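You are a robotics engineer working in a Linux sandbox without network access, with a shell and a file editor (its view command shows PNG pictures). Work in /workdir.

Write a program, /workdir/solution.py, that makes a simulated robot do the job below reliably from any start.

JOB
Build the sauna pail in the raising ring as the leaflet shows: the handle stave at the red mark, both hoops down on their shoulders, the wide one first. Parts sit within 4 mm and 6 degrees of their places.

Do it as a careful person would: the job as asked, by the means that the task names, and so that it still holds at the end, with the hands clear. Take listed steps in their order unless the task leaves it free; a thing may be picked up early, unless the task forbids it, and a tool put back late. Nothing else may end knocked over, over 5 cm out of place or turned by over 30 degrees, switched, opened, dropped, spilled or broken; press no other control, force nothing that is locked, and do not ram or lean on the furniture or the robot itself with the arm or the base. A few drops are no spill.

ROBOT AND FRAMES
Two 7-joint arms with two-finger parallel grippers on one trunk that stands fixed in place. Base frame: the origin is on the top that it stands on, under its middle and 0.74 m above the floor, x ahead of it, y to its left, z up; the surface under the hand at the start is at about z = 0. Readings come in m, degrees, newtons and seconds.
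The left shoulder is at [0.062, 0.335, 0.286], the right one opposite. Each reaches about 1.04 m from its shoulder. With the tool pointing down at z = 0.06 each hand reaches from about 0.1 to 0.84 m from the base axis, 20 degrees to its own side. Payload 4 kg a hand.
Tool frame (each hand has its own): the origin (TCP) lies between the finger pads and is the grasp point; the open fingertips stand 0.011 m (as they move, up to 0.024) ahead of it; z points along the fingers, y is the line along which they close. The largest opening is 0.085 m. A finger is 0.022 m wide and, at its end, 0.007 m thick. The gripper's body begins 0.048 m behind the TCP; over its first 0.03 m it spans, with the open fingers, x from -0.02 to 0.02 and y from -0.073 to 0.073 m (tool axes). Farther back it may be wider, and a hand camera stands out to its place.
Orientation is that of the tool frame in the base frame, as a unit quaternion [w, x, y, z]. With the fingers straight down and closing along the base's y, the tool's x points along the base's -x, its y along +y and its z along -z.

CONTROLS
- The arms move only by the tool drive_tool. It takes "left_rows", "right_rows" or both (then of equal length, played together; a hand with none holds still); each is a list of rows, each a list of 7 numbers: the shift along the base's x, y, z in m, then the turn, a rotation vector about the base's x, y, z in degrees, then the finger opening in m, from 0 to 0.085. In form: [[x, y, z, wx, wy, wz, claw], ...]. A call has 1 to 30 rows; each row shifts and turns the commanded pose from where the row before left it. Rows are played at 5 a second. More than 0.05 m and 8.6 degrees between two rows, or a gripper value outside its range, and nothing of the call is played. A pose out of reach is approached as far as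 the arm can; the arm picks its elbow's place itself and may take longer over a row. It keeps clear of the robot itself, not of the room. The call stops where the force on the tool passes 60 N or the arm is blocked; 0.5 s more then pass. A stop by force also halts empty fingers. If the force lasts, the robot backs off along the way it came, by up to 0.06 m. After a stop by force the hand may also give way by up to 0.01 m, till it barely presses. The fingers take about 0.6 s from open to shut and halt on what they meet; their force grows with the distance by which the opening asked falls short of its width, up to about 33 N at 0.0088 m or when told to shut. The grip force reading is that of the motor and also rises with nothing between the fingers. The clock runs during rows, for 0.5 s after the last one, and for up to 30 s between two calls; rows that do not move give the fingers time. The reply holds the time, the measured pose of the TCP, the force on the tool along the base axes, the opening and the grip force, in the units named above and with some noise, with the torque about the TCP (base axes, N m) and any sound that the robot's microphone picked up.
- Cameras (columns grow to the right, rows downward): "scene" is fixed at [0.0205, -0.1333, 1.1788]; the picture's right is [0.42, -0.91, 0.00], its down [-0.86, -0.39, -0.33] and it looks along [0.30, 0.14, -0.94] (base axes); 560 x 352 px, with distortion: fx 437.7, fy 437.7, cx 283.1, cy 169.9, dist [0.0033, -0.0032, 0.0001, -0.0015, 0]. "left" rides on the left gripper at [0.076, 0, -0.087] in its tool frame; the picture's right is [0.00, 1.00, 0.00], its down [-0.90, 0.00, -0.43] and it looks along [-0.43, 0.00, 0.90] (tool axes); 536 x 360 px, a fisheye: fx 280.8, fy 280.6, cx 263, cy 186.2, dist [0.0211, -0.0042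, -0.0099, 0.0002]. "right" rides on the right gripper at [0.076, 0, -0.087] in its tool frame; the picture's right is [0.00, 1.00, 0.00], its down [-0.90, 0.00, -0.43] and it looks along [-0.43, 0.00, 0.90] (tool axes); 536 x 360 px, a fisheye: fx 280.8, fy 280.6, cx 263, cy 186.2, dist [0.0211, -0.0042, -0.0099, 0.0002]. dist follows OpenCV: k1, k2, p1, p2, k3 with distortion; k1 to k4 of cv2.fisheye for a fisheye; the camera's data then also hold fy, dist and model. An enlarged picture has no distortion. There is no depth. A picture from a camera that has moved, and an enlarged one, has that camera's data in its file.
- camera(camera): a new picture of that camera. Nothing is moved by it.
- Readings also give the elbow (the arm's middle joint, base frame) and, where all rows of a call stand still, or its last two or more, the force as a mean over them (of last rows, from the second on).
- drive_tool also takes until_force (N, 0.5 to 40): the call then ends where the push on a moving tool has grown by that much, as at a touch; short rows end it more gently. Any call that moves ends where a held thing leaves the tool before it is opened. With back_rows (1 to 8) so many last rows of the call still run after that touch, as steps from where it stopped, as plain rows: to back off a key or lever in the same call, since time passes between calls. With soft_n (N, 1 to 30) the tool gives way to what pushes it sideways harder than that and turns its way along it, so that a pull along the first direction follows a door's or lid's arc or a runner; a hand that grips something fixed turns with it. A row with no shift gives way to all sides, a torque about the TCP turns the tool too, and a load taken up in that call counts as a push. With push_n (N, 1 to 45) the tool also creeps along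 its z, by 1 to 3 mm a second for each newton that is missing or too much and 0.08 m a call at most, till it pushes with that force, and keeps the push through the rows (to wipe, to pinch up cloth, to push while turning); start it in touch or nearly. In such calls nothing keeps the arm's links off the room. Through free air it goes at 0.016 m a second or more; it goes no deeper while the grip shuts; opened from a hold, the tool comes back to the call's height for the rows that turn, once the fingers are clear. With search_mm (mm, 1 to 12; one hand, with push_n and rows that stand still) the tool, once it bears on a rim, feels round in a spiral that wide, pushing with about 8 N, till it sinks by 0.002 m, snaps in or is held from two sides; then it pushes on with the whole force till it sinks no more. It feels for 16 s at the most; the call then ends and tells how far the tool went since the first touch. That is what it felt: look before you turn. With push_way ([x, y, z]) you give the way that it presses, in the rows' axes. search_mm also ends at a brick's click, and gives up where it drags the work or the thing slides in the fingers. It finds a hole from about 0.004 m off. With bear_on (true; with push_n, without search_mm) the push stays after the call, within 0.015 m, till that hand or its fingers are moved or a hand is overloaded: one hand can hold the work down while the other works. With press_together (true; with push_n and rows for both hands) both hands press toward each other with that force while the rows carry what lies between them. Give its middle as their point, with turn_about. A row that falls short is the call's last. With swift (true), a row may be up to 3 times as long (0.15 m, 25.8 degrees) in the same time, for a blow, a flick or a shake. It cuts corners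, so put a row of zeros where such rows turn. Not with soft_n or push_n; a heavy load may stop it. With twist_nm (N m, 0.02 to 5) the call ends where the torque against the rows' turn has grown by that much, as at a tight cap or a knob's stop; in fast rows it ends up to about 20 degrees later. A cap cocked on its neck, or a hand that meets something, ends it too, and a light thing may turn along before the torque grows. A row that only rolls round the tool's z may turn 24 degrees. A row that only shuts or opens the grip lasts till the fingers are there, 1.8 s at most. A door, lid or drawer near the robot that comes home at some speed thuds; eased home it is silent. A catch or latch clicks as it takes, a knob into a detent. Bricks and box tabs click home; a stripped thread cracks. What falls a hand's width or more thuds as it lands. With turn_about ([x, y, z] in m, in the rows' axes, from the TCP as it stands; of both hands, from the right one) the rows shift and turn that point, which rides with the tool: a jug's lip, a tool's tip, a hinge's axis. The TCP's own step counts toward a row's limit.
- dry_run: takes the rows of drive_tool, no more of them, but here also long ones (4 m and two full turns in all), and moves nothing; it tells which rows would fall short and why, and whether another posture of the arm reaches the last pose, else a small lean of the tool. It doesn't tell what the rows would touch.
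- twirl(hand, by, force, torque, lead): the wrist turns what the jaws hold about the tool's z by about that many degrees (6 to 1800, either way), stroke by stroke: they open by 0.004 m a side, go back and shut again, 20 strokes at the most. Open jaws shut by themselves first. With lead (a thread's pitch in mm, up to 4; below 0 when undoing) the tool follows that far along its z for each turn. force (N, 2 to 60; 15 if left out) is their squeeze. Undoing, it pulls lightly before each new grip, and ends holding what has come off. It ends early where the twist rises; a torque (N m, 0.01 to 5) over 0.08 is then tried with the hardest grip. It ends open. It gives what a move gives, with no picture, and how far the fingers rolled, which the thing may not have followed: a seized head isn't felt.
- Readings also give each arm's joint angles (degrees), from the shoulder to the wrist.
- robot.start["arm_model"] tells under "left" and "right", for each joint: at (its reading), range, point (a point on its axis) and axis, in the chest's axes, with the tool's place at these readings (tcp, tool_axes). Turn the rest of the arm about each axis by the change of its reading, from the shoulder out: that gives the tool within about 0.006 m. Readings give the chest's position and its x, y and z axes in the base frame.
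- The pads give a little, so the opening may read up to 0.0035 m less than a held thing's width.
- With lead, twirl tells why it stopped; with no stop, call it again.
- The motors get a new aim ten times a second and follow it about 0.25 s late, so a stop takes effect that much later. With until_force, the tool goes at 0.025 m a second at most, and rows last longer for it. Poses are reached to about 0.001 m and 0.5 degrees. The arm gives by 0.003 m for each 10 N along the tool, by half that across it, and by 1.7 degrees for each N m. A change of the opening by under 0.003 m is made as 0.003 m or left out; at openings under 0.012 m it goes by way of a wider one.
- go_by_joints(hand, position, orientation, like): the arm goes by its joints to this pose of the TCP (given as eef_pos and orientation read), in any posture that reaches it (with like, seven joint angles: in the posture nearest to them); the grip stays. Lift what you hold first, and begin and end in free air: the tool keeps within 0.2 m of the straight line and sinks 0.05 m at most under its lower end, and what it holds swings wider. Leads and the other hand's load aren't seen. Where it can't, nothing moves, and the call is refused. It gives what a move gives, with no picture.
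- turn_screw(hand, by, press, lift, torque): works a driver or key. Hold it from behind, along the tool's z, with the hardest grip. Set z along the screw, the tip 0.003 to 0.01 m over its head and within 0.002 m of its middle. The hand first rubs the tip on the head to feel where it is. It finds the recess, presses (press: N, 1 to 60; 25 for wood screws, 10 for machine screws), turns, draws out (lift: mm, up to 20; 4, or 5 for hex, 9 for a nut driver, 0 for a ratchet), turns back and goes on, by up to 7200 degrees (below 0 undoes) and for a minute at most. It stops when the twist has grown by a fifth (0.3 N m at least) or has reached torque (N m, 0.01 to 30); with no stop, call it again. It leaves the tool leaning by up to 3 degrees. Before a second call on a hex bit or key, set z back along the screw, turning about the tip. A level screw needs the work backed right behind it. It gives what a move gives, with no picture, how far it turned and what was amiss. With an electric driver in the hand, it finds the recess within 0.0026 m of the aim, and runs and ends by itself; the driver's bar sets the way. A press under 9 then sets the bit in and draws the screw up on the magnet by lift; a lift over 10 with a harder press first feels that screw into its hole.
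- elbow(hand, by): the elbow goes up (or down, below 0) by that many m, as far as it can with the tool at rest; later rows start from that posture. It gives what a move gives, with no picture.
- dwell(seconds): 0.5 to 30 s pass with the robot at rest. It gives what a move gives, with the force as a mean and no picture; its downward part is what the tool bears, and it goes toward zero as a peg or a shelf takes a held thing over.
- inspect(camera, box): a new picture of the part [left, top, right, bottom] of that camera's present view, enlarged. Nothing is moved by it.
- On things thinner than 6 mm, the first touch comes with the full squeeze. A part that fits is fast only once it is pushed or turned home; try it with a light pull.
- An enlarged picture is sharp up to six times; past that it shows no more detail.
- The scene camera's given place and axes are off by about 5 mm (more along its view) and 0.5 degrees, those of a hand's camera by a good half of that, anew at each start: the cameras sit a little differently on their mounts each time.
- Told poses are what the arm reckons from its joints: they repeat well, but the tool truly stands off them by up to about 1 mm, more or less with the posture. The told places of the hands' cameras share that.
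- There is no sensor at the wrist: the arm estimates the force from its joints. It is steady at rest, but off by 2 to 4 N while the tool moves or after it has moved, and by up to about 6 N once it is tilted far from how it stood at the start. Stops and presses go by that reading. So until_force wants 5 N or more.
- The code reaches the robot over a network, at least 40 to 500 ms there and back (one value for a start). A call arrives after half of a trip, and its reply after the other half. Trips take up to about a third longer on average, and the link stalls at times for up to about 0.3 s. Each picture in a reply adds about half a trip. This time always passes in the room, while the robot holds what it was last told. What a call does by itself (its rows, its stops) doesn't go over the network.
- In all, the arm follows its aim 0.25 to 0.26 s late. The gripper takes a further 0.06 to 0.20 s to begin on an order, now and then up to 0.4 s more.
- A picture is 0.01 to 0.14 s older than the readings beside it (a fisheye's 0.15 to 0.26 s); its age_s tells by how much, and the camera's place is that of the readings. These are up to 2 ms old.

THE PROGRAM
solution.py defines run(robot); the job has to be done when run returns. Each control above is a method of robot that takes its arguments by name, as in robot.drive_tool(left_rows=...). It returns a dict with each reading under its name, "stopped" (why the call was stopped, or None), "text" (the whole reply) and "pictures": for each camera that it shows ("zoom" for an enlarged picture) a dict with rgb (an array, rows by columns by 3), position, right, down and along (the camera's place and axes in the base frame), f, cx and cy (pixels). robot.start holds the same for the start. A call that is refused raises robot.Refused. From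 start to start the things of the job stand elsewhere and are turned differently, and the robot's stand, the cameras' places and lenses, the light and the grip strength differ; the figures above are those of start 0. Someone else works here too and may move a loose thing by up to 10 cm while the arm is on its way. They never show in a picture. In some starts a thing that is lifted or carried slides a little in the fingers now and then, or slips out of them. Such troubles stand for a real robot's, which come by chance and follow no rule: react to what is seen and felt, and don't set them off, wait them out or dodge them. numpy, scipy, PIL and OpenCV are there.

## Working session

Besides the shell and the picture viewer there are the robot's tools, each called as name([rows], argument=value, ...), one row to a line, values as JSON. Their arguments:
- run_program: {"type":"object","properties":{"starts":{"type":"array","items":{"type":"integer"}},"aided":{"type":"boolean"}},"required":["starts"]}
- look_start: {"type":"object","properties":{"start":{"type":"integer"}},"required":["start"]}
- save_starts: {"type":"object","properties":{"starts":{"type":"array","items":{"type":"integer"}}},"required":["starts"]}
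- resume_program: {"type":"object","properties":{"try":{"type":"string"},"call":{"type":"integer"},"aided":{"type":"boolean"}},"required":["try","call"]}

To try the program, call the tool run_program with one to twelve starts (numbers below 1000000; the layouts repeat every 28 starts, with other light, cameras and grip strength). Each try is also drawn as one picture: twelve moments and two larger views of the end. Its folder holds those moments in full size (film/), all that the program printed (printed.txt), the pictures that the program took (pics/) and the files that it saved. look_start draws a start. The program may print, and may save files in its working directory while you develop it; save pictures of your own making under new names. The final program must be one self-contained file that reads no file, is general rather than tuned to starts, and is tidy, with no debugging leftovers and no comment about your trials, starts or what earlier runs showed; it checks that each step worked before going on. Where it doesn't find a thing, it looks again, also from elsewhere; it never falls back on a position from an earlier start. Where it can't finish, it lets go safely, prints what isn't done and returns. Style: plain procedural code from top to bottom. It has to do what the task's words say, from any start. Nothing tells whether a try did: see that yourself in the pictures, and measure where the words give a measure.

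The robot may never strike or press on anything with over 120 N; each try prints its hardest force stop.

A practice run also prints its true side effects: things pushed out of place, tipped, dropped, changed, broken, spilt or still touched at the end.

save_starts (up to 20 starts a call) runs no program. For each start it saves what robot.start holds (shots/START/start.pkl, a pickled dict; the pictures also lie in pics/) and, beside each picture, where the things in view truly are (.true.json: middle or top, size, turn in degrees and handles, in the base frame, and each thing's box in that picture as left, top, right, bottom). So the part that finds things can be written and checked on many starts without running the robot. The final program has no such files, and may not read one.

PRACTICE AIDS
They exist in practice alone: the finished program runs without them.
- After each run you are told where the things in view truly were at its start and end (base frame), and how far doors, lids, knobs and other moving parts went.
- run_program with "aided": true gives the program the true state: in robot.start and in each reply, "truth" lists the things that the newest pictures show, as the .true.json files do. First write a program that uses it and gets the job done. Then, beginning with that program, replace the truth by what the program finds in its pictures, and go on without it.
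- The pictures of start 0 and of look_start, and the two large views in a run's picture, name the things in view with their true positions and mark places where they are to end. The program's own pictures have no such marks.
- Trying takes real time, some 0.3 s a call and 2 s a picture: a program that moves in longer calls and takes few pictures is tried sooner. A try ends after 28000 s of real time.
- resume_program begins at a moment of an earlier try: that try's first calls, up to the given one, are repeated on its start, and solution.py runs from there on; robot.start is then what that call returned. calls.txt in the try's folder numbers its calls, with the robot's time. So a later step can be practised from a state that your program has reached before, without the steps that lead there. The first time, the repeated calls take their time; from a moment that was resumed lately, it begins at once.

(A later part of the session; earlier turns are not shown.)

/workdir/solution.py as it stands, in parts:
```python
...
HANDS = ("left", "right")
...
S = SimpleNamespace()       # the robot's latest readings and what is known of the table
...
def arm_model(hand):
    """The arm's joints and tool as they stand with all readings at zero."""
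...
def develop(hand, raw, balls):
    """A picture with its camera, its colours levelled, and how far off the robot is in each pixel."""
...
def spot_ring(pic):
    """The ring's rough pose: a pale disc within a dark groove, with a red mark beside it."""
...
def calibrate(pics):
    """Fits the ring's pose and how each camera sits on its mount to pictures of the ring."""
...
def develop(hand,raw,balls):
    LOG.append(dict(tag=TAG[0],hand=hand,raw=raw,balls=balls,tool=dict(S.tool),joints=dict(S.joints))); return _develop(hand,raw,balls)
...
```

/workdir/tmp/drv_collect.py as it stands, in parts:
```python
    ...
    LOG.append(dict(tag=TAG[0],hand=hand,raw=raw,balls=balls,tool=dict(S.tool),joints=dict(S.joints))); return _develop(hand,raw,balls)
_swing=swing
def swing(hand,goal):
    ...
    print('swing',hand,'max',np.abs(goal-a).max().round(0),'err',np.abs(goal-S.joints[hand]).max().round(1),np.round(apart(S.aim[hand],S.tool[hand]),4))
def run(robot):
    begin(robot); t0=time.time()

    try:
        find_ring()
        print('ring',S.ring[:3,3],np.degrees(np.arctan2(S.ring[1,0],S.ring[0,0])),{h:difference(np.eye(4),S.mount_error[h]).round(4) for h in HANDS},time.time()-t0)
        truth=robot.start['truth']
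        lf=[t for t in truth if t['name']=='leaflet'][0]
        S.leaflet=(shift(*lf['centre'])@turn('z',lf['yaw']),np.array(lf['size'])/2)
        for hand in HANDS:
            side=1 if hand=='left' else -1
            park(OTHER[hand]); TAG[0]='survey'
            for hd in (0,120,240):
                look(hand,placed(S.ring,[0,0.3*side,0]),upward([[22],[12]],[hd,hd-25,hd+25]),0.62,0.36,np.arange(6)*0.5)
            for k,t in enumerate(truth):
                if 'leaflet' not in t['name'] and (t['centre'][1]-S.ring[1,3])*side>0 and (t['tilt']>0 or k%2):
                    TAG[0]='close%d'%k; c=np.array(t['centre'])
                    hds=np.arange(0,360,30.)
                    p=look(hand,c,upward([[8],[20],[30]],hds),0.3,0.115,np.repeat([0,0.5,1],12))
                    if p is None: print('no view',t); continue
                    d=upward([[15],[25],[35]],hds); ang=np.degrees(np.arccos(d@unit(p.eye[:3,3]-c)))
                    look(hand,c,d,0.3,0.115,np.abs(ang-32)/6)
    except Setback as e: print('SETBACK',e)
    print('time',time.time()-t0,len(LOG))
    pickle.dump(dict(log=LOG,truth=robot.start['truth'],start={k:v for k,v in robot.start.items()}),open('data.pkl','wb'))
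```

run_program(starts=[0], aided=true)

```text
start 0: the program ran to its end; ended at 209 s after 81 calls; force stops 0; side effects: none; picture: runs/006_start0/film.png
truly, at the start (base frame, m): handle stave middle [0.209, 0.355, 0.005], turned 124.0 degrees; pail stave middle [0.335, 0.296, 0.066], turned 90.0 degrees; pail stave middle [0.335, 0.25, 0.066], turned 90.0 degrees; pail stave middle [0.335, 0.204, 0.066], turned 90.0 degrees; pail stave middle [0.453, 0.126, 0.007], turned 80.0 degrees; pail stave middle [0.42, 0.076, 0.007], turned -11.0 degrees; pail stave middle [0.43, -0.219, 0.007], turned 34.0 degrees; pail stave middle [0.335, -0.301, 0.066], turned -90.0 degrees; pail stave middle [0.423, -0.349, 0.007], turned -12.0 degrees; pail stave middle [0.427, -0.383, 0.019], turned -143.0 degrees; pail stave middle [0.38, -0.502, 0.007], turned -66.0 degrees; wide hoop middle [0.516, 0.27, 0.011], turned 8.0 degrees; narrow hoop middle [0.563, -0.423, 0.007], turned 91.0 degrees; leaflet middle [0.649, -0.06, 0.133], turned -90.0 degrees
truly, at the end (base frame, m): handle stave middle [0.209, 0.355, 0.005], turned 124.0 degrees; pail stave middle [0.335, 0.296, 0.066], turned 90.0 degrees; pail stave middle [0.335, 0.25, 0.066], turned 90.0 degrees; pail stave middle [0.335, 0.204, 0.066], turned 90.0 degrees; pail stave middle [0.453, 0.126, 0.007], turned 80.0 degrees; pail stave middle [0.42, 0.076, 0.007], turned -11.0 degrees; pail stave middle [0.43, -0.219, 0.007], turned 34.0 degrees; pail stave middle [0.335, -0.301, 0.066], turned -90.0 degrees; pail stave middle [0.423, -0.349, 0.007], turned -12.0 degrees; pail stave middle [0.427, -0.383, 0.019], turned -143.0 degrees; pail stave middle [0.38, -0.502, 0.007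], turned -66.0 degrees; wide hoop middle [0.516, 0.27, 0.011], turned 8.0 degrees; narrow hoop middle [0.563, -0.423, 0.007], turned 91.0 degrees
swing left max 48.0 err 0.6 [0.0005 0.279 ]
swing right max 36.0 err 0.4 [0.0004 0.2298]
swing right max 62.0 err 0.9 [0.0005 0.3144]
swing right max 74.0 err 2.2 [0.0002 0.1781]
swing right max 79.0 err 2.5 [0.0004 0.3727]
swing right max 77.0 err 5.5 [3.000e-04 3.684e-01]
swing right max 157.0 err 5.5 [3.000e-04 3.684e-01]
swing right max 88.0 err 3.6 [0.0008 0.2057]
swing right max 89.0 err 0.3 [0.0007 0.1285]
swing right max 176.0 err 0.3 [0.0007 0.1285]
swing right max 50.0 err 1.9 [0.0007 0.2502]
swing left max 137.0 err 1.5 [0.0008 0.2042]
swing left max 137.0 err 1.9 [0.0004 0.3457]
swing left max 273.0 err 1.9 [0.0004 0.3457]
swing left max 99.0 err 1.5 [0.0005 0.208 ]
swing left max 42.0 err 0.9 [0.0004 0.0955]
swing left max 106.0 err 1.0 [2.000e-04 2.781e-01]
ring [ 0.31997504 -0.05947793  0.        ] -0.16068780907050198 {'left': array([-0.0002,  0.0014,  0.0046, -0.0003, -0.0019, -0.    ]), 'right': array([-0.0028, -0.0008, -0.002 , -0.0001, -0.0028, -0.0005])} 56.94241952896118
swing right max 2.0 err 1.9 [0.0004 0.1525]
swing left max 87.0 err 5.7 [0.0003 0.1049]
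swing left max 43.0 err 0.2 [0.0006 0.1208]
swing left max 79.0 err 1.0 [0.0006 0.0978]
swing left max 158.0 err 0.4 [0.0006 0.1861]
swing left max 108.0 err 0.6 [0.0003 0.0913]
swing left max 49.0 err 3.4 [1.00e-04 1.67e-01]
swing left max 56.0 err 0.4 [0.0008 0.3056]
swing left max 44.0 err 2.3 [0.0003 0.153 ]
swing left max 43.0 err 1.5 [0.0004 0.197 ]
swing left max 34.0 err 1.6 [0.0002 0.1602]
swing left max 28.0 err 3.2 [2.000e-04 3.174e-01]
swing left max 21.0 err 0.5 [0.0004 0.1873]
swing left max 32.0 err 1.3 [0.0007 0.3509]
swing left max 22.0 err 0.8 [0.0006 0.2598]
swing left max 68.0 err 1.7 [0.0004 0.2875]
swing left max 68.0 err 1.6 [0.0003 0.2292]
swing right max 45.0 err 5.1 [0.0006 0.2605]
swing right max 42.0 err 1.0 [0.0006 0.1468]
swing right max 74.0 err 0.3 [0.0003 0.2283]
swing right max 56.0 err 0.2 [0.0005 0.2464]
swing right max 67.0 err 1.9 [1.000e-04 1.995e-01]
swing right max 49.0 err 3.7 [0.0003 0.0684]
swing right max 69.0 err 0.2 [2.000e-04 3.231e-01]
swing right max 37.0 err 0.2 [0.0004 0.2621]
swing right max 88.0 err 0.4 [0.0006 0.192 ]
swing right max 55.0 err 4.1 [0.0008 0.194 ]
swing right max 42.0 err 0.7 [0.0004 0.2052]
swing right max 17.0 err 1.2 [0.0006 0.2659]
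swing right max 86.0 err 1.9 [0.0006 0.3714]
time 166.22103333473206 37
```

```bash
cd /workdir; R=$(ls -d runs/*_start0 | tail -1); head -30 $R/printed.txt | cut -c1-200; head -24 $R/calls.txt | tr '\n' ';'
```

```text
swing left max 48.0 err 0.6 [0.0005 0.279 ]
swing right max 36.0 err 0.4 [0.0004 0.2298]
swing right max 62.0 err 0.9 [0.0005 0.3144]
swing right max 74.0 err 2.2 [0.0002 0.1781]
swing right max 79.0 err 2.5 [0.0004 0.3727]
swing right max 77.0 err 5.5 [3.000e-04 3.684e-01]
swing right max 157.0 err 5.5 [3.000e-04 3.684e-01]
swing right max 88.0 err 3.6 [0.0008 0.2057]
swing right max 89.0 err 0.3 [0.0007 0.1285]
swing right max 176.0 err 0.3 [0.0007 0.1285]
swing right max 50.0 err 1.9 [0.0007 0.2502]
swing left max 137.0 err 1.5 [0.0008 0.2042]
swing left max 137.0 err 1.9 [0.0004 0.3457]
swing left max 273.0 err 1.9 [0.0004 0.3457]
swing left max 99.0 err 1.5 [0.0005 0.208 ]
swing left max 42.0 err 0.9 [0.0004 0.0955]
swing left max 106.0 err 1.0 [2.000e-04 2.781e-01]
ring [ 0.31997504 -0.05947793  0.        ] -0.16068780907050198 {'left': array([-0.0002,  0.0014,  0.0046, -0.0003, -0.0019, -0.    ]), 'right': array([-0.0028, -0.0008, -0.002 , -0.0001, -0.0028, -0.
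swing right max 2.0 err 1.9 [0.0004 0.1525]
swing left max 87.0 err 5.7 [0.0003 0.1049]
swing left max 43.0 err 0.2 [0.0006 0.1208]
swing left max 79.0 err 1.0 [0.0006 0.0978]
swing left max 158.0 err 0.4 [0.0006 0.1861]
swing left max 108.0 err 0.6 [0.0003 0.0913]
swing left max 49.0 err 3.4 [1.00e-04 1.67e-01]
swing left max 56.0 err 0.4 [0.0008 0.3056]
swing left max 44.0 err 2.3 [0.0003 0.153 ]
swing left max 43.0 err 1.5 [0.0004 0.197 ]
swing left max 34.0 err 1.6 [0.0002 0.1602]
swing left max 28.0 err 3.2 [2.000e-04 3.174e-01]
1 3.1 s go_by_joints;2 5.9 s go_by_joints;3 6.5 s inspect;4 10.8 s go_by_joints;5 11.3 s inspect;6 16.1 s go_by_joints;7 16.6 s inspect;8 21.8 s go_by_joints;9 26.7 s go_by_joints;10 27.2 s inspect;11 32.7 s go_by_joints;12 38.1 s go_by_joints;13 38.7 s inspect;14 42.1 s go_by_joints;15 49.9 s go_by_joints;16 57.7 s go_by_joints;17 58.3 s inspect;18 64.4 s go_by_joints;19 65.0 s inspect;20 68.0 s go_by_joints;21 68.6 s inspect;22 75.0 s go_by_joints;23 75.5 s inspect;24 77.7 s go_by_joints;
```

```bash
cd /workdir; python3 - <<'EOF'
s=open('tmp/drv_collect.py').read()
a=s.index("_swing=swing"); b=s.index("def run(")
s=s[:a]+s[b:]
s=s.replace("and (t['tilt']>0 or k%2):","and (t['tilt'] not in (0,95) or k%3==0 or t['centre'][2]==0.058):")
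open('tmp/drv_collect.py','w').write(s)
EOF
cat src/0*.py src/[1-5]*.py tmp/drv_collect.py > solution.py
```

```text
(no output)
```

run_program(starts=[1,2,4,5,7,9,10,12,13], aided=true)

```text
start 1: the program ran to its end; ended at 209 s after 71 calls; force stops 0; side effects: none; picture: runs/007_start1/film.png
truly, at the start (base frame, m): handle stave middle [0.318, 0.658, 0.005], turned 15.0 degrees; pail stave middle [0.235, 0.546, 0.066], turned 90.0 degrees; pail stave middle [0.235, 0.5, 0.066], turned 90.0 degrees; pail stave middle [0.235, 0.454, 0.066], turned 90.0 degrees; pail stave middle [0.191, 0.406, 0.028], turned 177.0 degrees; pail stave middle [0.375, 0.218, 0.006], turned 96.0 degrees; pail stave middle [0.245, 0.055, 0.007], turned -23.0 degrees; pail stave middle [0.323, 0.036, 0.007], turned 175.0 degrees; pail stave middle [0.324, -0.046, 0.007], turned -163.0 degrees; pail stave middle [0.235, -0.143, 0.066], turned -90.0 degrees; pail stave middle [0.235, -0.189, 0.066], turned -90.0 degrees; wide hoop middle [0.388, 0.508, 0.011], turned 93.0 degrees; narrow hoop middle [0.441, -0.143, 0.007], turned 162.0 degrees; leaflet middle [0.525, 0.194, 0.133], turned -86.0 degrees
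truly, at the end (base frame, m): handle stave middle [0.318, 0.658, 0.005], turned 15.0 degrees; pail stave middle [0.235, 0.546, 0.066], turned 90.0 degrees; pail stave middle [0.235, 0.5, 0.066], turned 90.0 degrees; pail stave middle [0.235, 0.454, 0.066], turned 90.0 degrees; pail stave middle [0.191, 0.406, 0.028], turned 177.0 degrees; pail stave middle [0.375, 0.218, 0.006], turned 96.0 degrees; pail stave middle [0.245, 0.055, 0.007], turned -23.0 degrees; pail stave middle [0.323, 0.036, 0.007], turned 175.0 degrees; pail stave middle [0.324, -0.046, 0.007], turned -163.0 degrees; pail stave middle [0.235, -0.143, 0.066], turned -90.0 degrees; pail stave middle [0.235, -0.189, 0.066], turned -90.0 degrees; wide hoop middle [0.388, 0.508, 0.011], turned 93.0 degrees; narrow hoop middle [0.441, -0.143, 0.007], turned 162.0 degrees; leaflet middle [0.525, 0.194, 0.133], turned -86.0 degrees
ring [0.21972167 0.18999425 0.        ] 0.13765344904756385 {'left': array([-0.0015,  0.0003,  0.0007, -0.0042,  0.0003,  0.0006]), 'right': array([ 0.002 ,  0.0019, -0.0022, -0.0001,  0.0004, -0.0001])} 59.59280705451965
time 168.92911744117737 29

start 2: the program ran to its end; ended at 177 s after 71 calls; force stops 0; side effects: none; picture: runs/007_start2/film.png
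truly, at the start (base frame, m): handle stave middle [0.37, 0.655, 0.005], turned 60.0 degrees; pail stave middle [0.379, 0.552, 0.027], turned 0.0 degrees; pail stave middle [0.335, 0.45, 0.066], turned 90.0 degrees; pail stave middle [0.25, 0.412, 0.007], turned 17.0 degrees; pail stave middle [0.272, 0.325, 0.007], turned 123.0 degrees; pail stave middle [0.335, 0.312, 0.066], turned 90.0 degrees; pail stave middle [0.266, -0.004, 0.007], turned 142.0 degrees; pail stave middle [0.171, 0.008, 0.006], turned -110.0 degrees; pail stave middle [0.263, -0.065, 0.013], turned -90.0 degrees; pail stave middle [0.241, -0.266, 0.007], turned 72.0 degrees; pail stave middle [0.141, -0.198, 0.007], turned 0.0 degrees; wide hoop middle [0.525, 0.475, 0.011], turned 101.0 degrees; narrow hoop middle [0.515, -0.229, 0.007], turned -165.0 degrees; leaflet middle [0.602, 0.128, 0.133], turned -88.0 degrees
truly, at the end (base frame, m): handle stave middle [0.37, 0.655, 0.005], turned 60.0 degrees; pail stave middle [0.379, 0.552, 0.027], turned 0.0 degrees; pail stave middle [0.335, 0.45, 0.066], turned 90.0 degrees; pail stave middle [0.25, 0.412, 0.007], turned 17.0 degrees; pail stave middle [0.272, 0.325, 0.007], turned 123.0 degrees; pail stave middle [0.335, 0.312, 0.066], turned 90.0 degrees; pail stave middle [0.266, -0.004, 0.007], turned 142.0 degrees; pail stave middle [0.171, 0.008, 0.006], turned -110.0 degrees; pail stave middle [0.263, -0.065, 0.013], turned -90.0 degrees; pail stave middle [0.241, -0.266, 0.007], turned 72.0 degrees; pail stave middle [0.141, -0.198, 0.007], turned 0.0 degrees; wide hoop middle [0.525, 0.475, 0.011], turned 101.0 degrees; narrow hoop middle [0.515, -0.229, 0.007], turned -165.0 degrees; leaflet middle [0.602, 0.128, 0.133],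 turned -88.0 degrees
ring [0.31924941 0.13995932 0.        ] -0.002467745425414667 {'left': array([-0.0002,  0.0023,  0.0005, -0.0013, -0.0045, -0.0001]), 'right': array([-0.0024,  0.0013, -0.0028, -0.003 , -0.0006, -0.0004])} 55.296327114105225
time 160.5678572654724 31

start 4: the program ran to its end; ended at 175 s after 66 calls; force stops 0; side effects: none; picture: runs/007_start4/film.png
truly, at the start (base frame, m): handle stave middle [0.316, 0.587, 0.005], turned 40.0 degrees; pail stave middle [0.272, 0.483, 0.007], turned 58.0 degrees; pail stave middle [0.352, 0.425, 0.042], turned 0.0 degrees; pail stave middle [0.251, 0.378, 0.007], turned 78.0 degrees; pail stave middle [0.335, 0.358, 0.066], turned 90.0 degrees; pail stave middle [0.301, 0.281, 0.017], turned -103.0 degrees; pail stave middle [0.225, -0.02, 0.007], turned 179.0 degrees; pail stave middle [0.335, -0.101, 0.066], turned -90.0 degrees; pail stave middle [0.335, -0.147, 0.066], turned -90.0 degrees; pail stave middle [0.128, -0.179, 0.007], turned 77.0 degrees; pail stave middle [0.342, -0.313, 0.007], turned -81.0 degrees; wide hoop middle [0.481, 0.44, 0.011], turned -90.0 degrees; narrow hoop middle [0.53, -0.24, 0.007], turned -114.0 degrees; leaflet middle [0.602, 0.126, 0.133], turned -82.0 degrees
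truly, at the end (base frame, m): handle stave middle [0.316, 0.587, 0.005], turned 40.0 degrees; pail stave middle [0.272, 0.483, 0.007], turned 58.0 degrees; pail stave middle [0.352, 0.425, 0.042], turned 0.0 degrees; pail stave middle [0.251, 0.378, 0.007], turned 78.0 degrees; pail stave middle [0.335, 0.358, 0.066], turned 90.0 degrees; pail stave middle [0.301, 0.281, 0.017], turned -103.0 degrees; pail stave middle [0.225, -0.02, 0.007], turned 179.0 degrees; pail stave middle [0.335, -0.101, 0.066], turned -90.0 degrees; pail stave middle [0.335, -0.147, 0.066], turned -90.0 degrees; pail stave middle [0.128, -0.179, 0.007], turned 77.0 degrees; pail stave middle [0.342, -0.313, 0.007], turned -81.0 degrees; wide hoop middle [0.481, 0.44, 0.011], turned -90.0 degrees; narrow hoop middle [0.53, -0.24, 0.007], turned -114.0 degrees
ring [0.3193291  0.14000386 0.        ] 0.07798404755781851 {'left': array([ 0.0005, -0.0018,  0.0048, -0.0008,  0.0006, -0.0003]), 'right': array([ 0.0024, -0.0008,  0.0035,  0.003 ,  0.0023,  0.    ])} 54.65358233451843
time 150.68117952346802 29

start 5: the program ran to its end; ended at 212 s after 72 calls; force stops 0; side effects: none; picture: runs/007_start5/film.png
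truly, at the start (base frame, m): handle stave middle [0.299, 0.393, 0.005], turned -156.0 degrees; pail stave middle [0.085, 0.176, 0.006], turned 4.0 degrees; pail stave middle [0.356, 0.144, 0.006], turned -79.0 degrees; pail stave middle [0.223, 0.168, 0.023], turned -179.0 degrees; pail stave middle [0.191, 0.081, 0.007], turned 66.0 degrees; pail stave middle [0.246, -0.007, 0.034], turned 98.0 degrees; pail stave middle [0.408, -0.233, 0.007], turned 107.0 degrees; pail stave middle [0.263, -0.296, 0.032], turned -147.0 degrees; pail stave middle [0.285, -0.397, 0.066], turned -90.0 degrees; pail stave middle [0.228, -0.435, 0.007], turned -136.0 degrees; pail stave middle [0.378, -0.556, 0.007], turned 49.0 degrees; wide hoop middle [0.451, 0.22, 0.011], turned -113.0 degrees; narrow hoop middle [0.438, -0.418, 0.007], turned -96.0 degrees; leaflet middle [0.599, -0.11, 0.133], turned -90.0 degrees
truly, at the end (base frame, m): handle stave middle [0.299, 0.393, 0.005], turned -156.0 degrees; pail stave middle [0.085, 0.176, 0.006], turned 4.0 degrees; pail stave middle [0.356, 0.144, 0.006], turned -79.0 degrees; pail stave middle [0.223, 0.168, 0.023], turned -179.0 degrees; pail stave middle [0.191, 0.081, 0.007], turned 66.0 degrees; pail stave middle [0.246, -0.007, 0.034], turned 98.0 degrees; pail stave middle [0.408, -0.233, 0.007], turned 107.0 degrees; pail stave middle [0.263, -0.296, 0.032], turned -147.0 degrees; pail stave middle [0.285, -0.397, 0.066], turned -90.0 degrees; pail stave middle [0.228, -0.435, 0.007], turned -136.0 degrees; pail stave middle [0.378, -0.556, 0.007], turned 49.0 degrees; wide hoop middle [0.451, 0.22, 0.011], turned -113.0 degrees; narrow hoop middle [0.438, -0.418, 0.007], turned -96.0 degrees; leaflet middle [0.599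, -0.11, 0.133], turned -90.0 degrees
ring [ 0.26998104 -0.10963213  0.        ] 0.09902932544587113 {'left': array([-0.0006,  0.0011,  0.0002,  0.0001, -0.0019,  0.0004]), 'right': array([-0.0004, -0.    , -0.0039, -0.0002, -0.0004, -0.0005])} 54.672194480895996
time 166.99478721618652 33

start 7: the program ran to its end; ended at 158 s after 61 calls; force stops 0; side effects: none; picture: runs/007_start7/film.png
truly, at the start (base frame, m): handle stave middle [0.322, 0.412, 0.005], turned 120.0 degrees; pail stave middle [0.311, 0.354, 0.032], turned 179.0 degrees; pail stave middle [0.262, 0.273, 0.007], turned 111.0 degrees; pail stave middle [0.335, 0.204, 0.066], turned 90.0 degrees; pail stave middle [0.272, 0.164, 0.007], turned -143.0 degrees; pail stave middle [0.469, 0.01, 0.007], turned -136.0 degrees; pail stave middle [0.421, -0.218, 0.007], turned -140.0 degrees; pail stave middle [0.335, -0.301, 0.066], turned -90.0 degrees; pail stave middle [0.335, -0.347, 0.066], turned -90.0 degrees; pail stave middle [0.265, -0.382, 0.007], turned -62.0 degrees; pail stave middle [0.239, -0.515, 0.007], turned 148.0 degrees; wide hoop middle [0.548, 0.313, 0.011], turned 127.0 degrees; narrow hoop middle [0.518, -0.392, 0.007], turned -75.0 degrees; leaflet middle [0.642, -0.057, 0.133], turned -91.0 degrees
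truly, at the end (base frame, m): handle stave middle [0.322, 0.412, 0.005], turned 120.0 degrees; pail stave middle [0.311, 0.354, 0.032], turned 179.0 degrees; pail stave middle [0.262, 0.273, 0.007], turned 111.0 degrees; pail stave middle [0.335, 0.204, 0.066], turned 90.0 degrees; pail stave middle [0.272, 0.164, 0.007], turned -143.0 degrees; pail stave middle [0.469, 0.01, 0.007], turned -136.0 degrees; pail stave middle [0.421, -0.218, 0.007], turned -140.0 degrees; pail stave middle [0.335, -0.301, 0.066], turned -90.0 degrees; pail stave middle [0.335, -0.347, 0.066], turned -90.0 degrees; pail stave middle [0.265, -0.382, 0.007], turned -62.0 degrees; pail stave middle [0.239, -0.515, 0.007], turned 148.0 degrees; wide hoop middle [0.548, 0.313, 0.011], turned 127.0 degrees; narrow hoop middle [0.518, -0.392, 0.007], turned -75.0 degrees; leaflet middle [0.642, -0.057, 0.133], turned -91.0 degrees
ring [ 0.31927926 -0.06047832  0.        ] 0.06853591457373108 {'left': array([ 0.002 , -0.0005, -0.006 , -0.0014,  0.0014, -0.0021]), 'right': array([-0.0017,  0.0011, -0.0005,  0.0001, -0.0016,  0.0022])} 55.06230926513672
time 131.111474275589 27

start 9: the program ran to its end; ended at 185 s after 73 calls; force stops 0; side effects: none; picture: runs/007_start9/film.png
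truly, at the start (base frame, m): handle stave middle [0.214, 0.315, 0.005], turned 112.0 degrees; pail stave middle [0.335, 0.296, 0.066], turned 90.0 degrees; pail stave middle [0.411, 0.327, 0.006], turned -107.0 degrees; pail stave middle [0.335, 0.204, 0.066], turned 90.0 degrees; pail stave middle [0.389, 0.182, 0.058], turned 143.0 degrees; pail stave middle [0.312, 0.069, 0.006], turned -3.0 degrees; pail stave middle [0.158, -0.133, 0.007], turned -93.0 degrees; pail stave middle [0.255, -0.281, 0.007], turned 62.0 degrees; pail stave middle [0.335, -0.347, 0.066], turned -90.0 degrees; pail stave middle [0.239, -0.367, 0.007], turned 17.0 degrees; pail stave middle [0.223, -0.506, 0.007], turned -132.0 degrees; wide hoop middle [0.536, 0.3, 0.011], turned 17.0 degrees; narrow hoop middle [0.496, -0.355, 0.007], turned -92.0 degrees; leaflet middle [0.566, -0.044, 0.133], turned -87.0 degrees
truly, at the end (base frame, m): handle stave middle [0.214, 0.315, 0.005], turned 112.0 degrees; pail stave middle [0.335, 0.296, 0.066], turned 90.0 degrees; pail stave middle [0.411, 0.327, 0.006], turned -107.0 degrees; pail stave middle [0.335, 0.204, 0.066], turned 90.0 degrees; pail stave middle [0.389, 0.182, 0.058], turned 143.0 degrees; pail stave middle [0.312, 0.069, 0.006], turned -3.0 degrees; pail stave middle [0.158, -0.133, 0.007], turned -93.0 degrees; pail stave middle [0.255, -0.281, 0.007], turned 62.0 degrees; pail stave middle [0.335, -0.347, 0.066], turned -90.0 degrees; pail stave middle [0.239, -0.367, 0.007], turned 17.0 degrees; pail stave middle [0.223, -0.506, 0.007], turned -132.0 degrees; wide hoop middle [0.536, 0.3, 0.011], turned 17.0 degrees; narrow hoop middle [0.496, -0.355, 0.007], turned -92.0 degrees; leaflet middle [0.566, -0.044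, 0.133], turned -87.0 degrees
ring [ 0.3195509  -0.06021004  0.        ] -0.036887317416302474 {'left': array([ 0.0006, -0.0007,  0.0002,  0.0015,  0.0003, -0.0009]), 'right': array([-0.0001, -0.0019,  0.0038,  0.0016,  0.0002,  0.0012])} 57.03418445587158
time 159.01861834526062 31

start 10: the program ran to its end; ended at 184 s after 66 calls; force stops 0; side effects: none; picture: runs/007_start10/film.png
truly, at the start (base frame, m): handle stave middle [0.177, 0.381, 0.005], turned 40.0 degrees; pail stave middle [0.335, 0.396, 0.066], turned 90.0 degrees; pail stave middle [0.335, 0.35, 0.066], turned 90.0 degrees; pail stave middle [0.254, 0.254, 0.02], turned 172.0 degrees; pail stave middle [0.287, 0.184, 0.023], turned 130.0 degrees; pail stave middle [0.205, 0.189, 0.006], turned -60.0 degrees; pail stave middle [0.455, -0.114, 0.007], turned 93.0 degrees; pail stave middle [0.266, -0.226, 0.007], turned 83.0 degrees; pail stave middle [0.335, -0.247, 0.066], turned -90.0 degrees; pail stave middle [0.335, -0.293, 0.066], turned -90.0 degrees; pail stave middle [0.224, -0.334, 0.007], turned -126.0 degrees; wide hoop middle [0.51, 0.363, 0.011], turned -105.0 degrees; narrow hoop middle [0.495, -0.343, 0.007], turned -34.0 degrees; leaflet middle [0.638, 0.032, 0.133], turned -88.0 degrees
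truly, at the end (base frame, m): handle stave middle [0.177, 0.381, 0.005], turned 40.0 degrees; pail stave middle [0.335, 0.396, 0.066], turned 90.0 degrees; pail stave middle [0.335, 0.35, 0.066], turned 90.0 degrees; pail stave middle [0.254, 0.254, 0.02], turned 172.0 degrees; pail stave middle [0.287, 0.184, 0.023], turned 130.0 degrees; pail stave middle [0.205, 0.189, 0.006], turned -60.0 degrees; pail stave middle [0.455, -0.114, 0.007], turned 93.0 degrees; pail stave middle [0.266, -0.226, 0.007], turned 83.0 degrees; pail stave middle [0.335, -0.247, 0.066], turned -90.0 degrees; pail stave middle [0.335, -0.293, 0.066], turned -90.0 degrees; pail stave middle [0.224, -0.334, 0.007], turned -126.0 degrees; wide hoop middle [0.51, 0.363, 0.011], turned -105.0 degrees; narrow hoop middle [0.495, -0.343, 0.007], turned -34.0 degrees; leaflet middle [0.638, 0.032, 0.133], turned -88.0 degrees
ring [0.32034887 0.03970493 0.        ] 0.08923647385492901 {'left': array([ 0.0009,  0.0005,  0.0002, -0.0023,  0.0023, -0.0018]), 'right': array([ 0.0015,  0.0007, -0.0019,  0.0018,  0.0014,  0.0018])} 56.23804545402527
time 147.61500096321106 29

start 12: the program ran to its end; ended at 225 s after 74 calls; force stops 0; side effects: none; picture: runs/007_start12/film.png
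truly, at the start (base frame, m): handle stave middle [0.387, 0.638, 0.005], turned -165.0 degrees; pail stave middle [0.361, 0.568, 0.03], turned 88.0 degrees; pail stave middle [0.165, 0.432, 0.006], turned -90.0 degrees; pail stave middle [0.208, 0.286, 0.006], turned 176.0 degrees; pail stave middle [0.335, 0.358, 0.066], turned 90.0 degrees; pail stave middle [0.471, 0.282, 0.007], turned 26.0 degrees; pail stave middle [0.27, -0.007, 0.007], turned -13.0 degrees; pail stave middle [0.282, -0.135, 0.025], turned 175.0 degrees; pail stave middle [0.117, -0.124, 0.007], turned -91.0 degrees; pail stave middle [0.335, -0.193, 0.066], turned -90.0 degrees; pail stave middle [0.2, -0.298, 0.006], turned 38.0 degrees; wide hoop middle [0.526, 0.462, 0.011], turned -79.0 degrees; narrow hoop middle [0.517, -0.185, 0.007], turned -86.0 degrees; leaflet middle [0.649, 0.14, 0.133], turned -90.0 degrees
truly, at the end (base frame, m): handle stave middle [0.387, 0.638, 0.005], turned -165.0 degrees; pail stave middle [0.361, 0.568, 0.03], turned 88.0 degrees; pail stave middle [0.165, 0.432, 0.006], turned -90.0 degrees; pail stave middle [0.208, 0.286, 0.006], turned 176.0 degrees; pail stave middle [0.335, 0.358, 0.066], turned 90.0 degrees; pail stave middle [0.471, 0.282, 0.007], turned 26.0 degrees; pail stave middle [0.27, -0.007, 0.007], turned -13.0 degrees; pail stave middle [0.282, -0.135, 0.025], turned 175.0 degrees; pail stave middle [0.117, -0.124, 0.007], turned -91.0 degrees; pail stave middle [0.335, -0.193, 0.066], turned -90.0 degrees; pail stave middle [0.2, -0.298, 0.006], turned 38.0 degrees; wide hoop middle [0.526, 0.462, 0.011], turned -79.0 degrees; narrow hoop middle [0.517, -0.185, 0.007], turned -86.0 degrees; leaflet middle [0.649, 0.14, 0.133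], turned -90.0 degrees
ring [0.31993478 0.1403928  0.        ] -0.24266031225909745 {'left': array([ 0.0013,  0.0004, -0.0017,  0.0006, -0.0011, -0.0002]), 'right': array([ 0.0011,  0.0022, -0.0003, -0.0029,  0.0016,  0.0002])} 62.11403226852417
time 177.85735988616943 33

start 13: the program ran to its end; ended at 178 s after 68 calls; force stops 0; side effects: none; picture: runs/007_start13/film.png
truly, at the start (base frame, m): handle stave middle [0.239, 0.559, 0.033], turned 176.0 degrees; pail stave middle [0.028, 0.483, 0.007], turned 45.0 degrees; pail stave middle [0.235, 0.5, 0.066], turned 90.0 degrees; pail stave middle [0.235, 0.454, 0.066], turned 90.0 degrees; pail stave middle [0.141, 0.44, 0.007], turned 178.0 degrees; pail stave middle [0.208, 0.317, 0.006], turned -173.0 degrees; pail stave middle [0.308, 0.016, 0.007], turned -86.0 degrees; pail stave middle [0.095, -0.057, 0.007], turned 140.0 degrees; pail stave middle [0.235, -0.097, 0.066], turned -90.0 degrees; pail stave middle [0.168, -0.163, 0.007], turned -125.0 degrees; pail stave middle [0.359, -0.207, 0.006], turned -176.0 degrees; wide hoop middle [0.374, 0.537, 0.011], turned -82.0 degrees; narrow hoop middle [0.38, -0.11, 0.007], turned -90.0 degrees; leaflet middle [0.549, 0.19, 0.133], turned -90.0 degrees
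truly, at the end (base frame, m): handle stave middle [0.239, 0.559, 0.033], turned 176.0 degrees; pail stave middle [0.028, 0.483, 0.007], turned 45.0 degrees; pail stave middle [0.235, 0.5, 0.066], turned 90.0 degrees; pail stave middle [0.235, 0.454, 0.066], turned 90.0 degrees; pail stave middle [0.141, 0.44, 0.007], turned 178.0 degrees; pail stave middle [0.208, 0.317, 0.006], turned -173.0 degrees; pail stave middle [0.308, 0.016, 0.007], turned -86.0 degrees; pail stave middle [0.095, -0.057, 0.007], turned 140.0 degrees; pail stave middle [0.235, -0.097, 0.066], turned -90.0 degrees; pail stave middle [0.168, -0.163, 0.007], turned -125.0 degrees; pail stave middle [0.359, -0.207, 0.006], turned -176.0 degrees; wide hoop middle [0.374, 0.537, 0.011], turned -82.0 degrees; narrow hoop middle [0.38, -0.11, 0.007], turned -90.0 degrees; leaflet middle [0.549, 0.19, 0.133], turned -90.0 degrees
ring [0.21967117 0.18962034 0.        ] -0.16066396731546795 {'left': array([-0.    ,  0.0009, -0.0006,  0.0001,  0.0004,  0.0009]), 'right': array([-0.0012,  0.0008,  0.001 , -0.0017, -0.0026, -0.0015])} 53.576722621917725
time 145.36809587478638 29
```

```bash
cd /workdir; ls runs
```

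```text
002_start1
003_start0
004_start0
005_start0
006_start0
007_start1
007_start10
007_start12
007_start13
007_start2
007_start4
007_start5
007_start7
007_start9
```

```bash
cd /workdir; mkdir -p data; cp runs/006_start0/data.pkl data/0.pkl; for s in 1 2 4 5 7 9 10 12 13; do cp runs/007_start$s/data.pkl data/$s.pkl; done
cat > tools/offline.py <<'EOF'
import pickle,glob,sys,os
os.chdir('/workdir')
for f in sorted(glob.glob('src/*.py')): exec(compile(open(f).read(),f,'exec'))
np.set_printoptions(precision=4,suppress=True,linewidth=170)
def load(st):
    D=pickle.load(open(f'data/{st}.pkl','rb'))
    S.robot=SimpleNamespace(start=D['start']); S.mount_error={h:np.eye(4) for h in HANDS}; S.random=np.random.default_rng(0)
    S.arms={h:arm_model(h) for h in HANDS}
    c=f'data/{st}.cal'
    if os.path.exists(c): S.ring,S.mount_error=pickle.load(open(c,'rb'))
    else:
        pics=[develop(l['hand'],l['raw'],l['balls']) for l in D['log'] if l['tag']=='ring']
        S.ring=spot_ring(pics[0]); print('cal',calibrate(pics[1:])); pickle.dump((S.ring,S.mount_error),open(c,'wb'))
    P={}
    for l in D['log']: P.setdefault(l['tag'],[]).append(develop(l['hand'],l['raw'],l['balls']))
    return P,D['truth']
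def show(pic,mask=True):
    im=np.clip(pic.rgb*170,0,255).astype(np.uint8)
    if mask: im[pic.robot<9]=(im[pic.robot<9]*[0.6,0.6,1]+[0,0,0]).astype(np.uint8)
    return np.ascontiguousarray(im)
def grid(ims,cols,out='tmp/a.png',scale=1):
    h=max(i.shape[0] for i in ims);w=max(i.shape[1] for i in ims)
    ims=[np.pad(i if i.ndim==3 else np.dstack([i]*3),((0,h-i.shape[0]),(0,w-i.shape[1]),(0,0))) for i in ims]
    while len(ims)%cols: ims.append(ims[0]*0)
    M=np.vstack([np.hstack(ims[i:i+cols]) for i in range(0,len(ims),cols)])
    if scale!=1: M=cv2.resize(M,None,fx=scale,fy=scale,interpolation=cv2.INTER_AREA)
    cv2.imwrite(out,M[...,::-1])
STARTS=[0,1,2,4,5,7,9,10,12,13]
EOF
python3 - <<'EOF'
exec(open('tools/offline.py').read())
ims=[]
for st in STARTS:
    P,T=load(st)
    if st in (5,13): ims+=[show(p) for p in P['survey']]
grid(ims,4,scale=0.8)
EOF
```

```text
cal 0.00022154059828994563
cal 0.0003822868485312293
cal 0.0003835473397567559
cal 0.00031457012960241297
cal 0.00022159224099918822
cal 0.00024504465253431226
cal 0.00019347680108258472
cal 0.0002705974843943798
cal 0.00023966981490133036
cal 0.0002911047568761797
```

View /workdir/tmp/a.png

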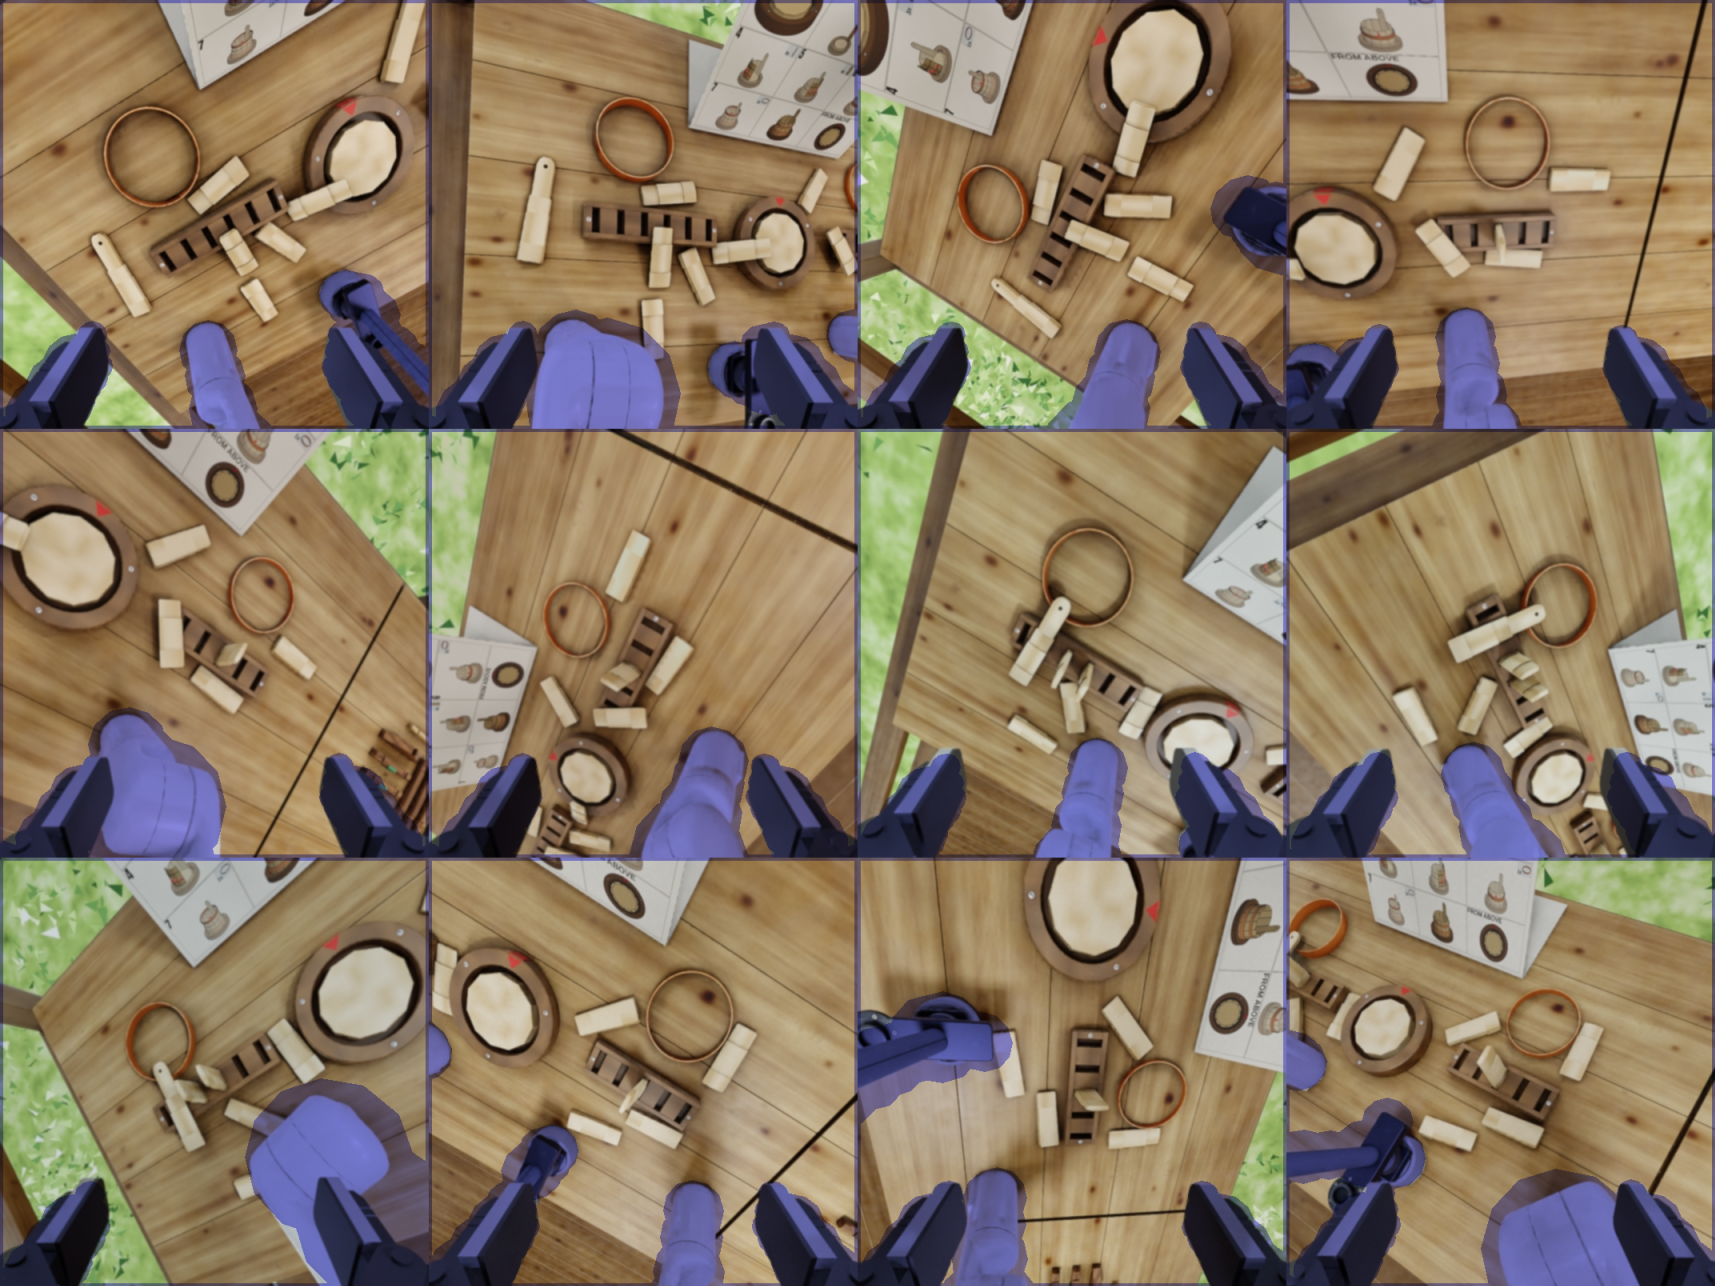

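```bash
cd /workdir; python3 - <<'EOF'
exec(open('tools/offline.py').read())
ims=[]
for st,ks in [(12,[1]),(4,[5,2]),(7,[1]),(9,[4]),(2,[8])]:
    P,T=load(st)
    for k in ks: ims+=[show(p,False) for p in P['close%d'%k]]
grid(ims,4,scale=0.8)
EOF
```

```text
(no output)
```

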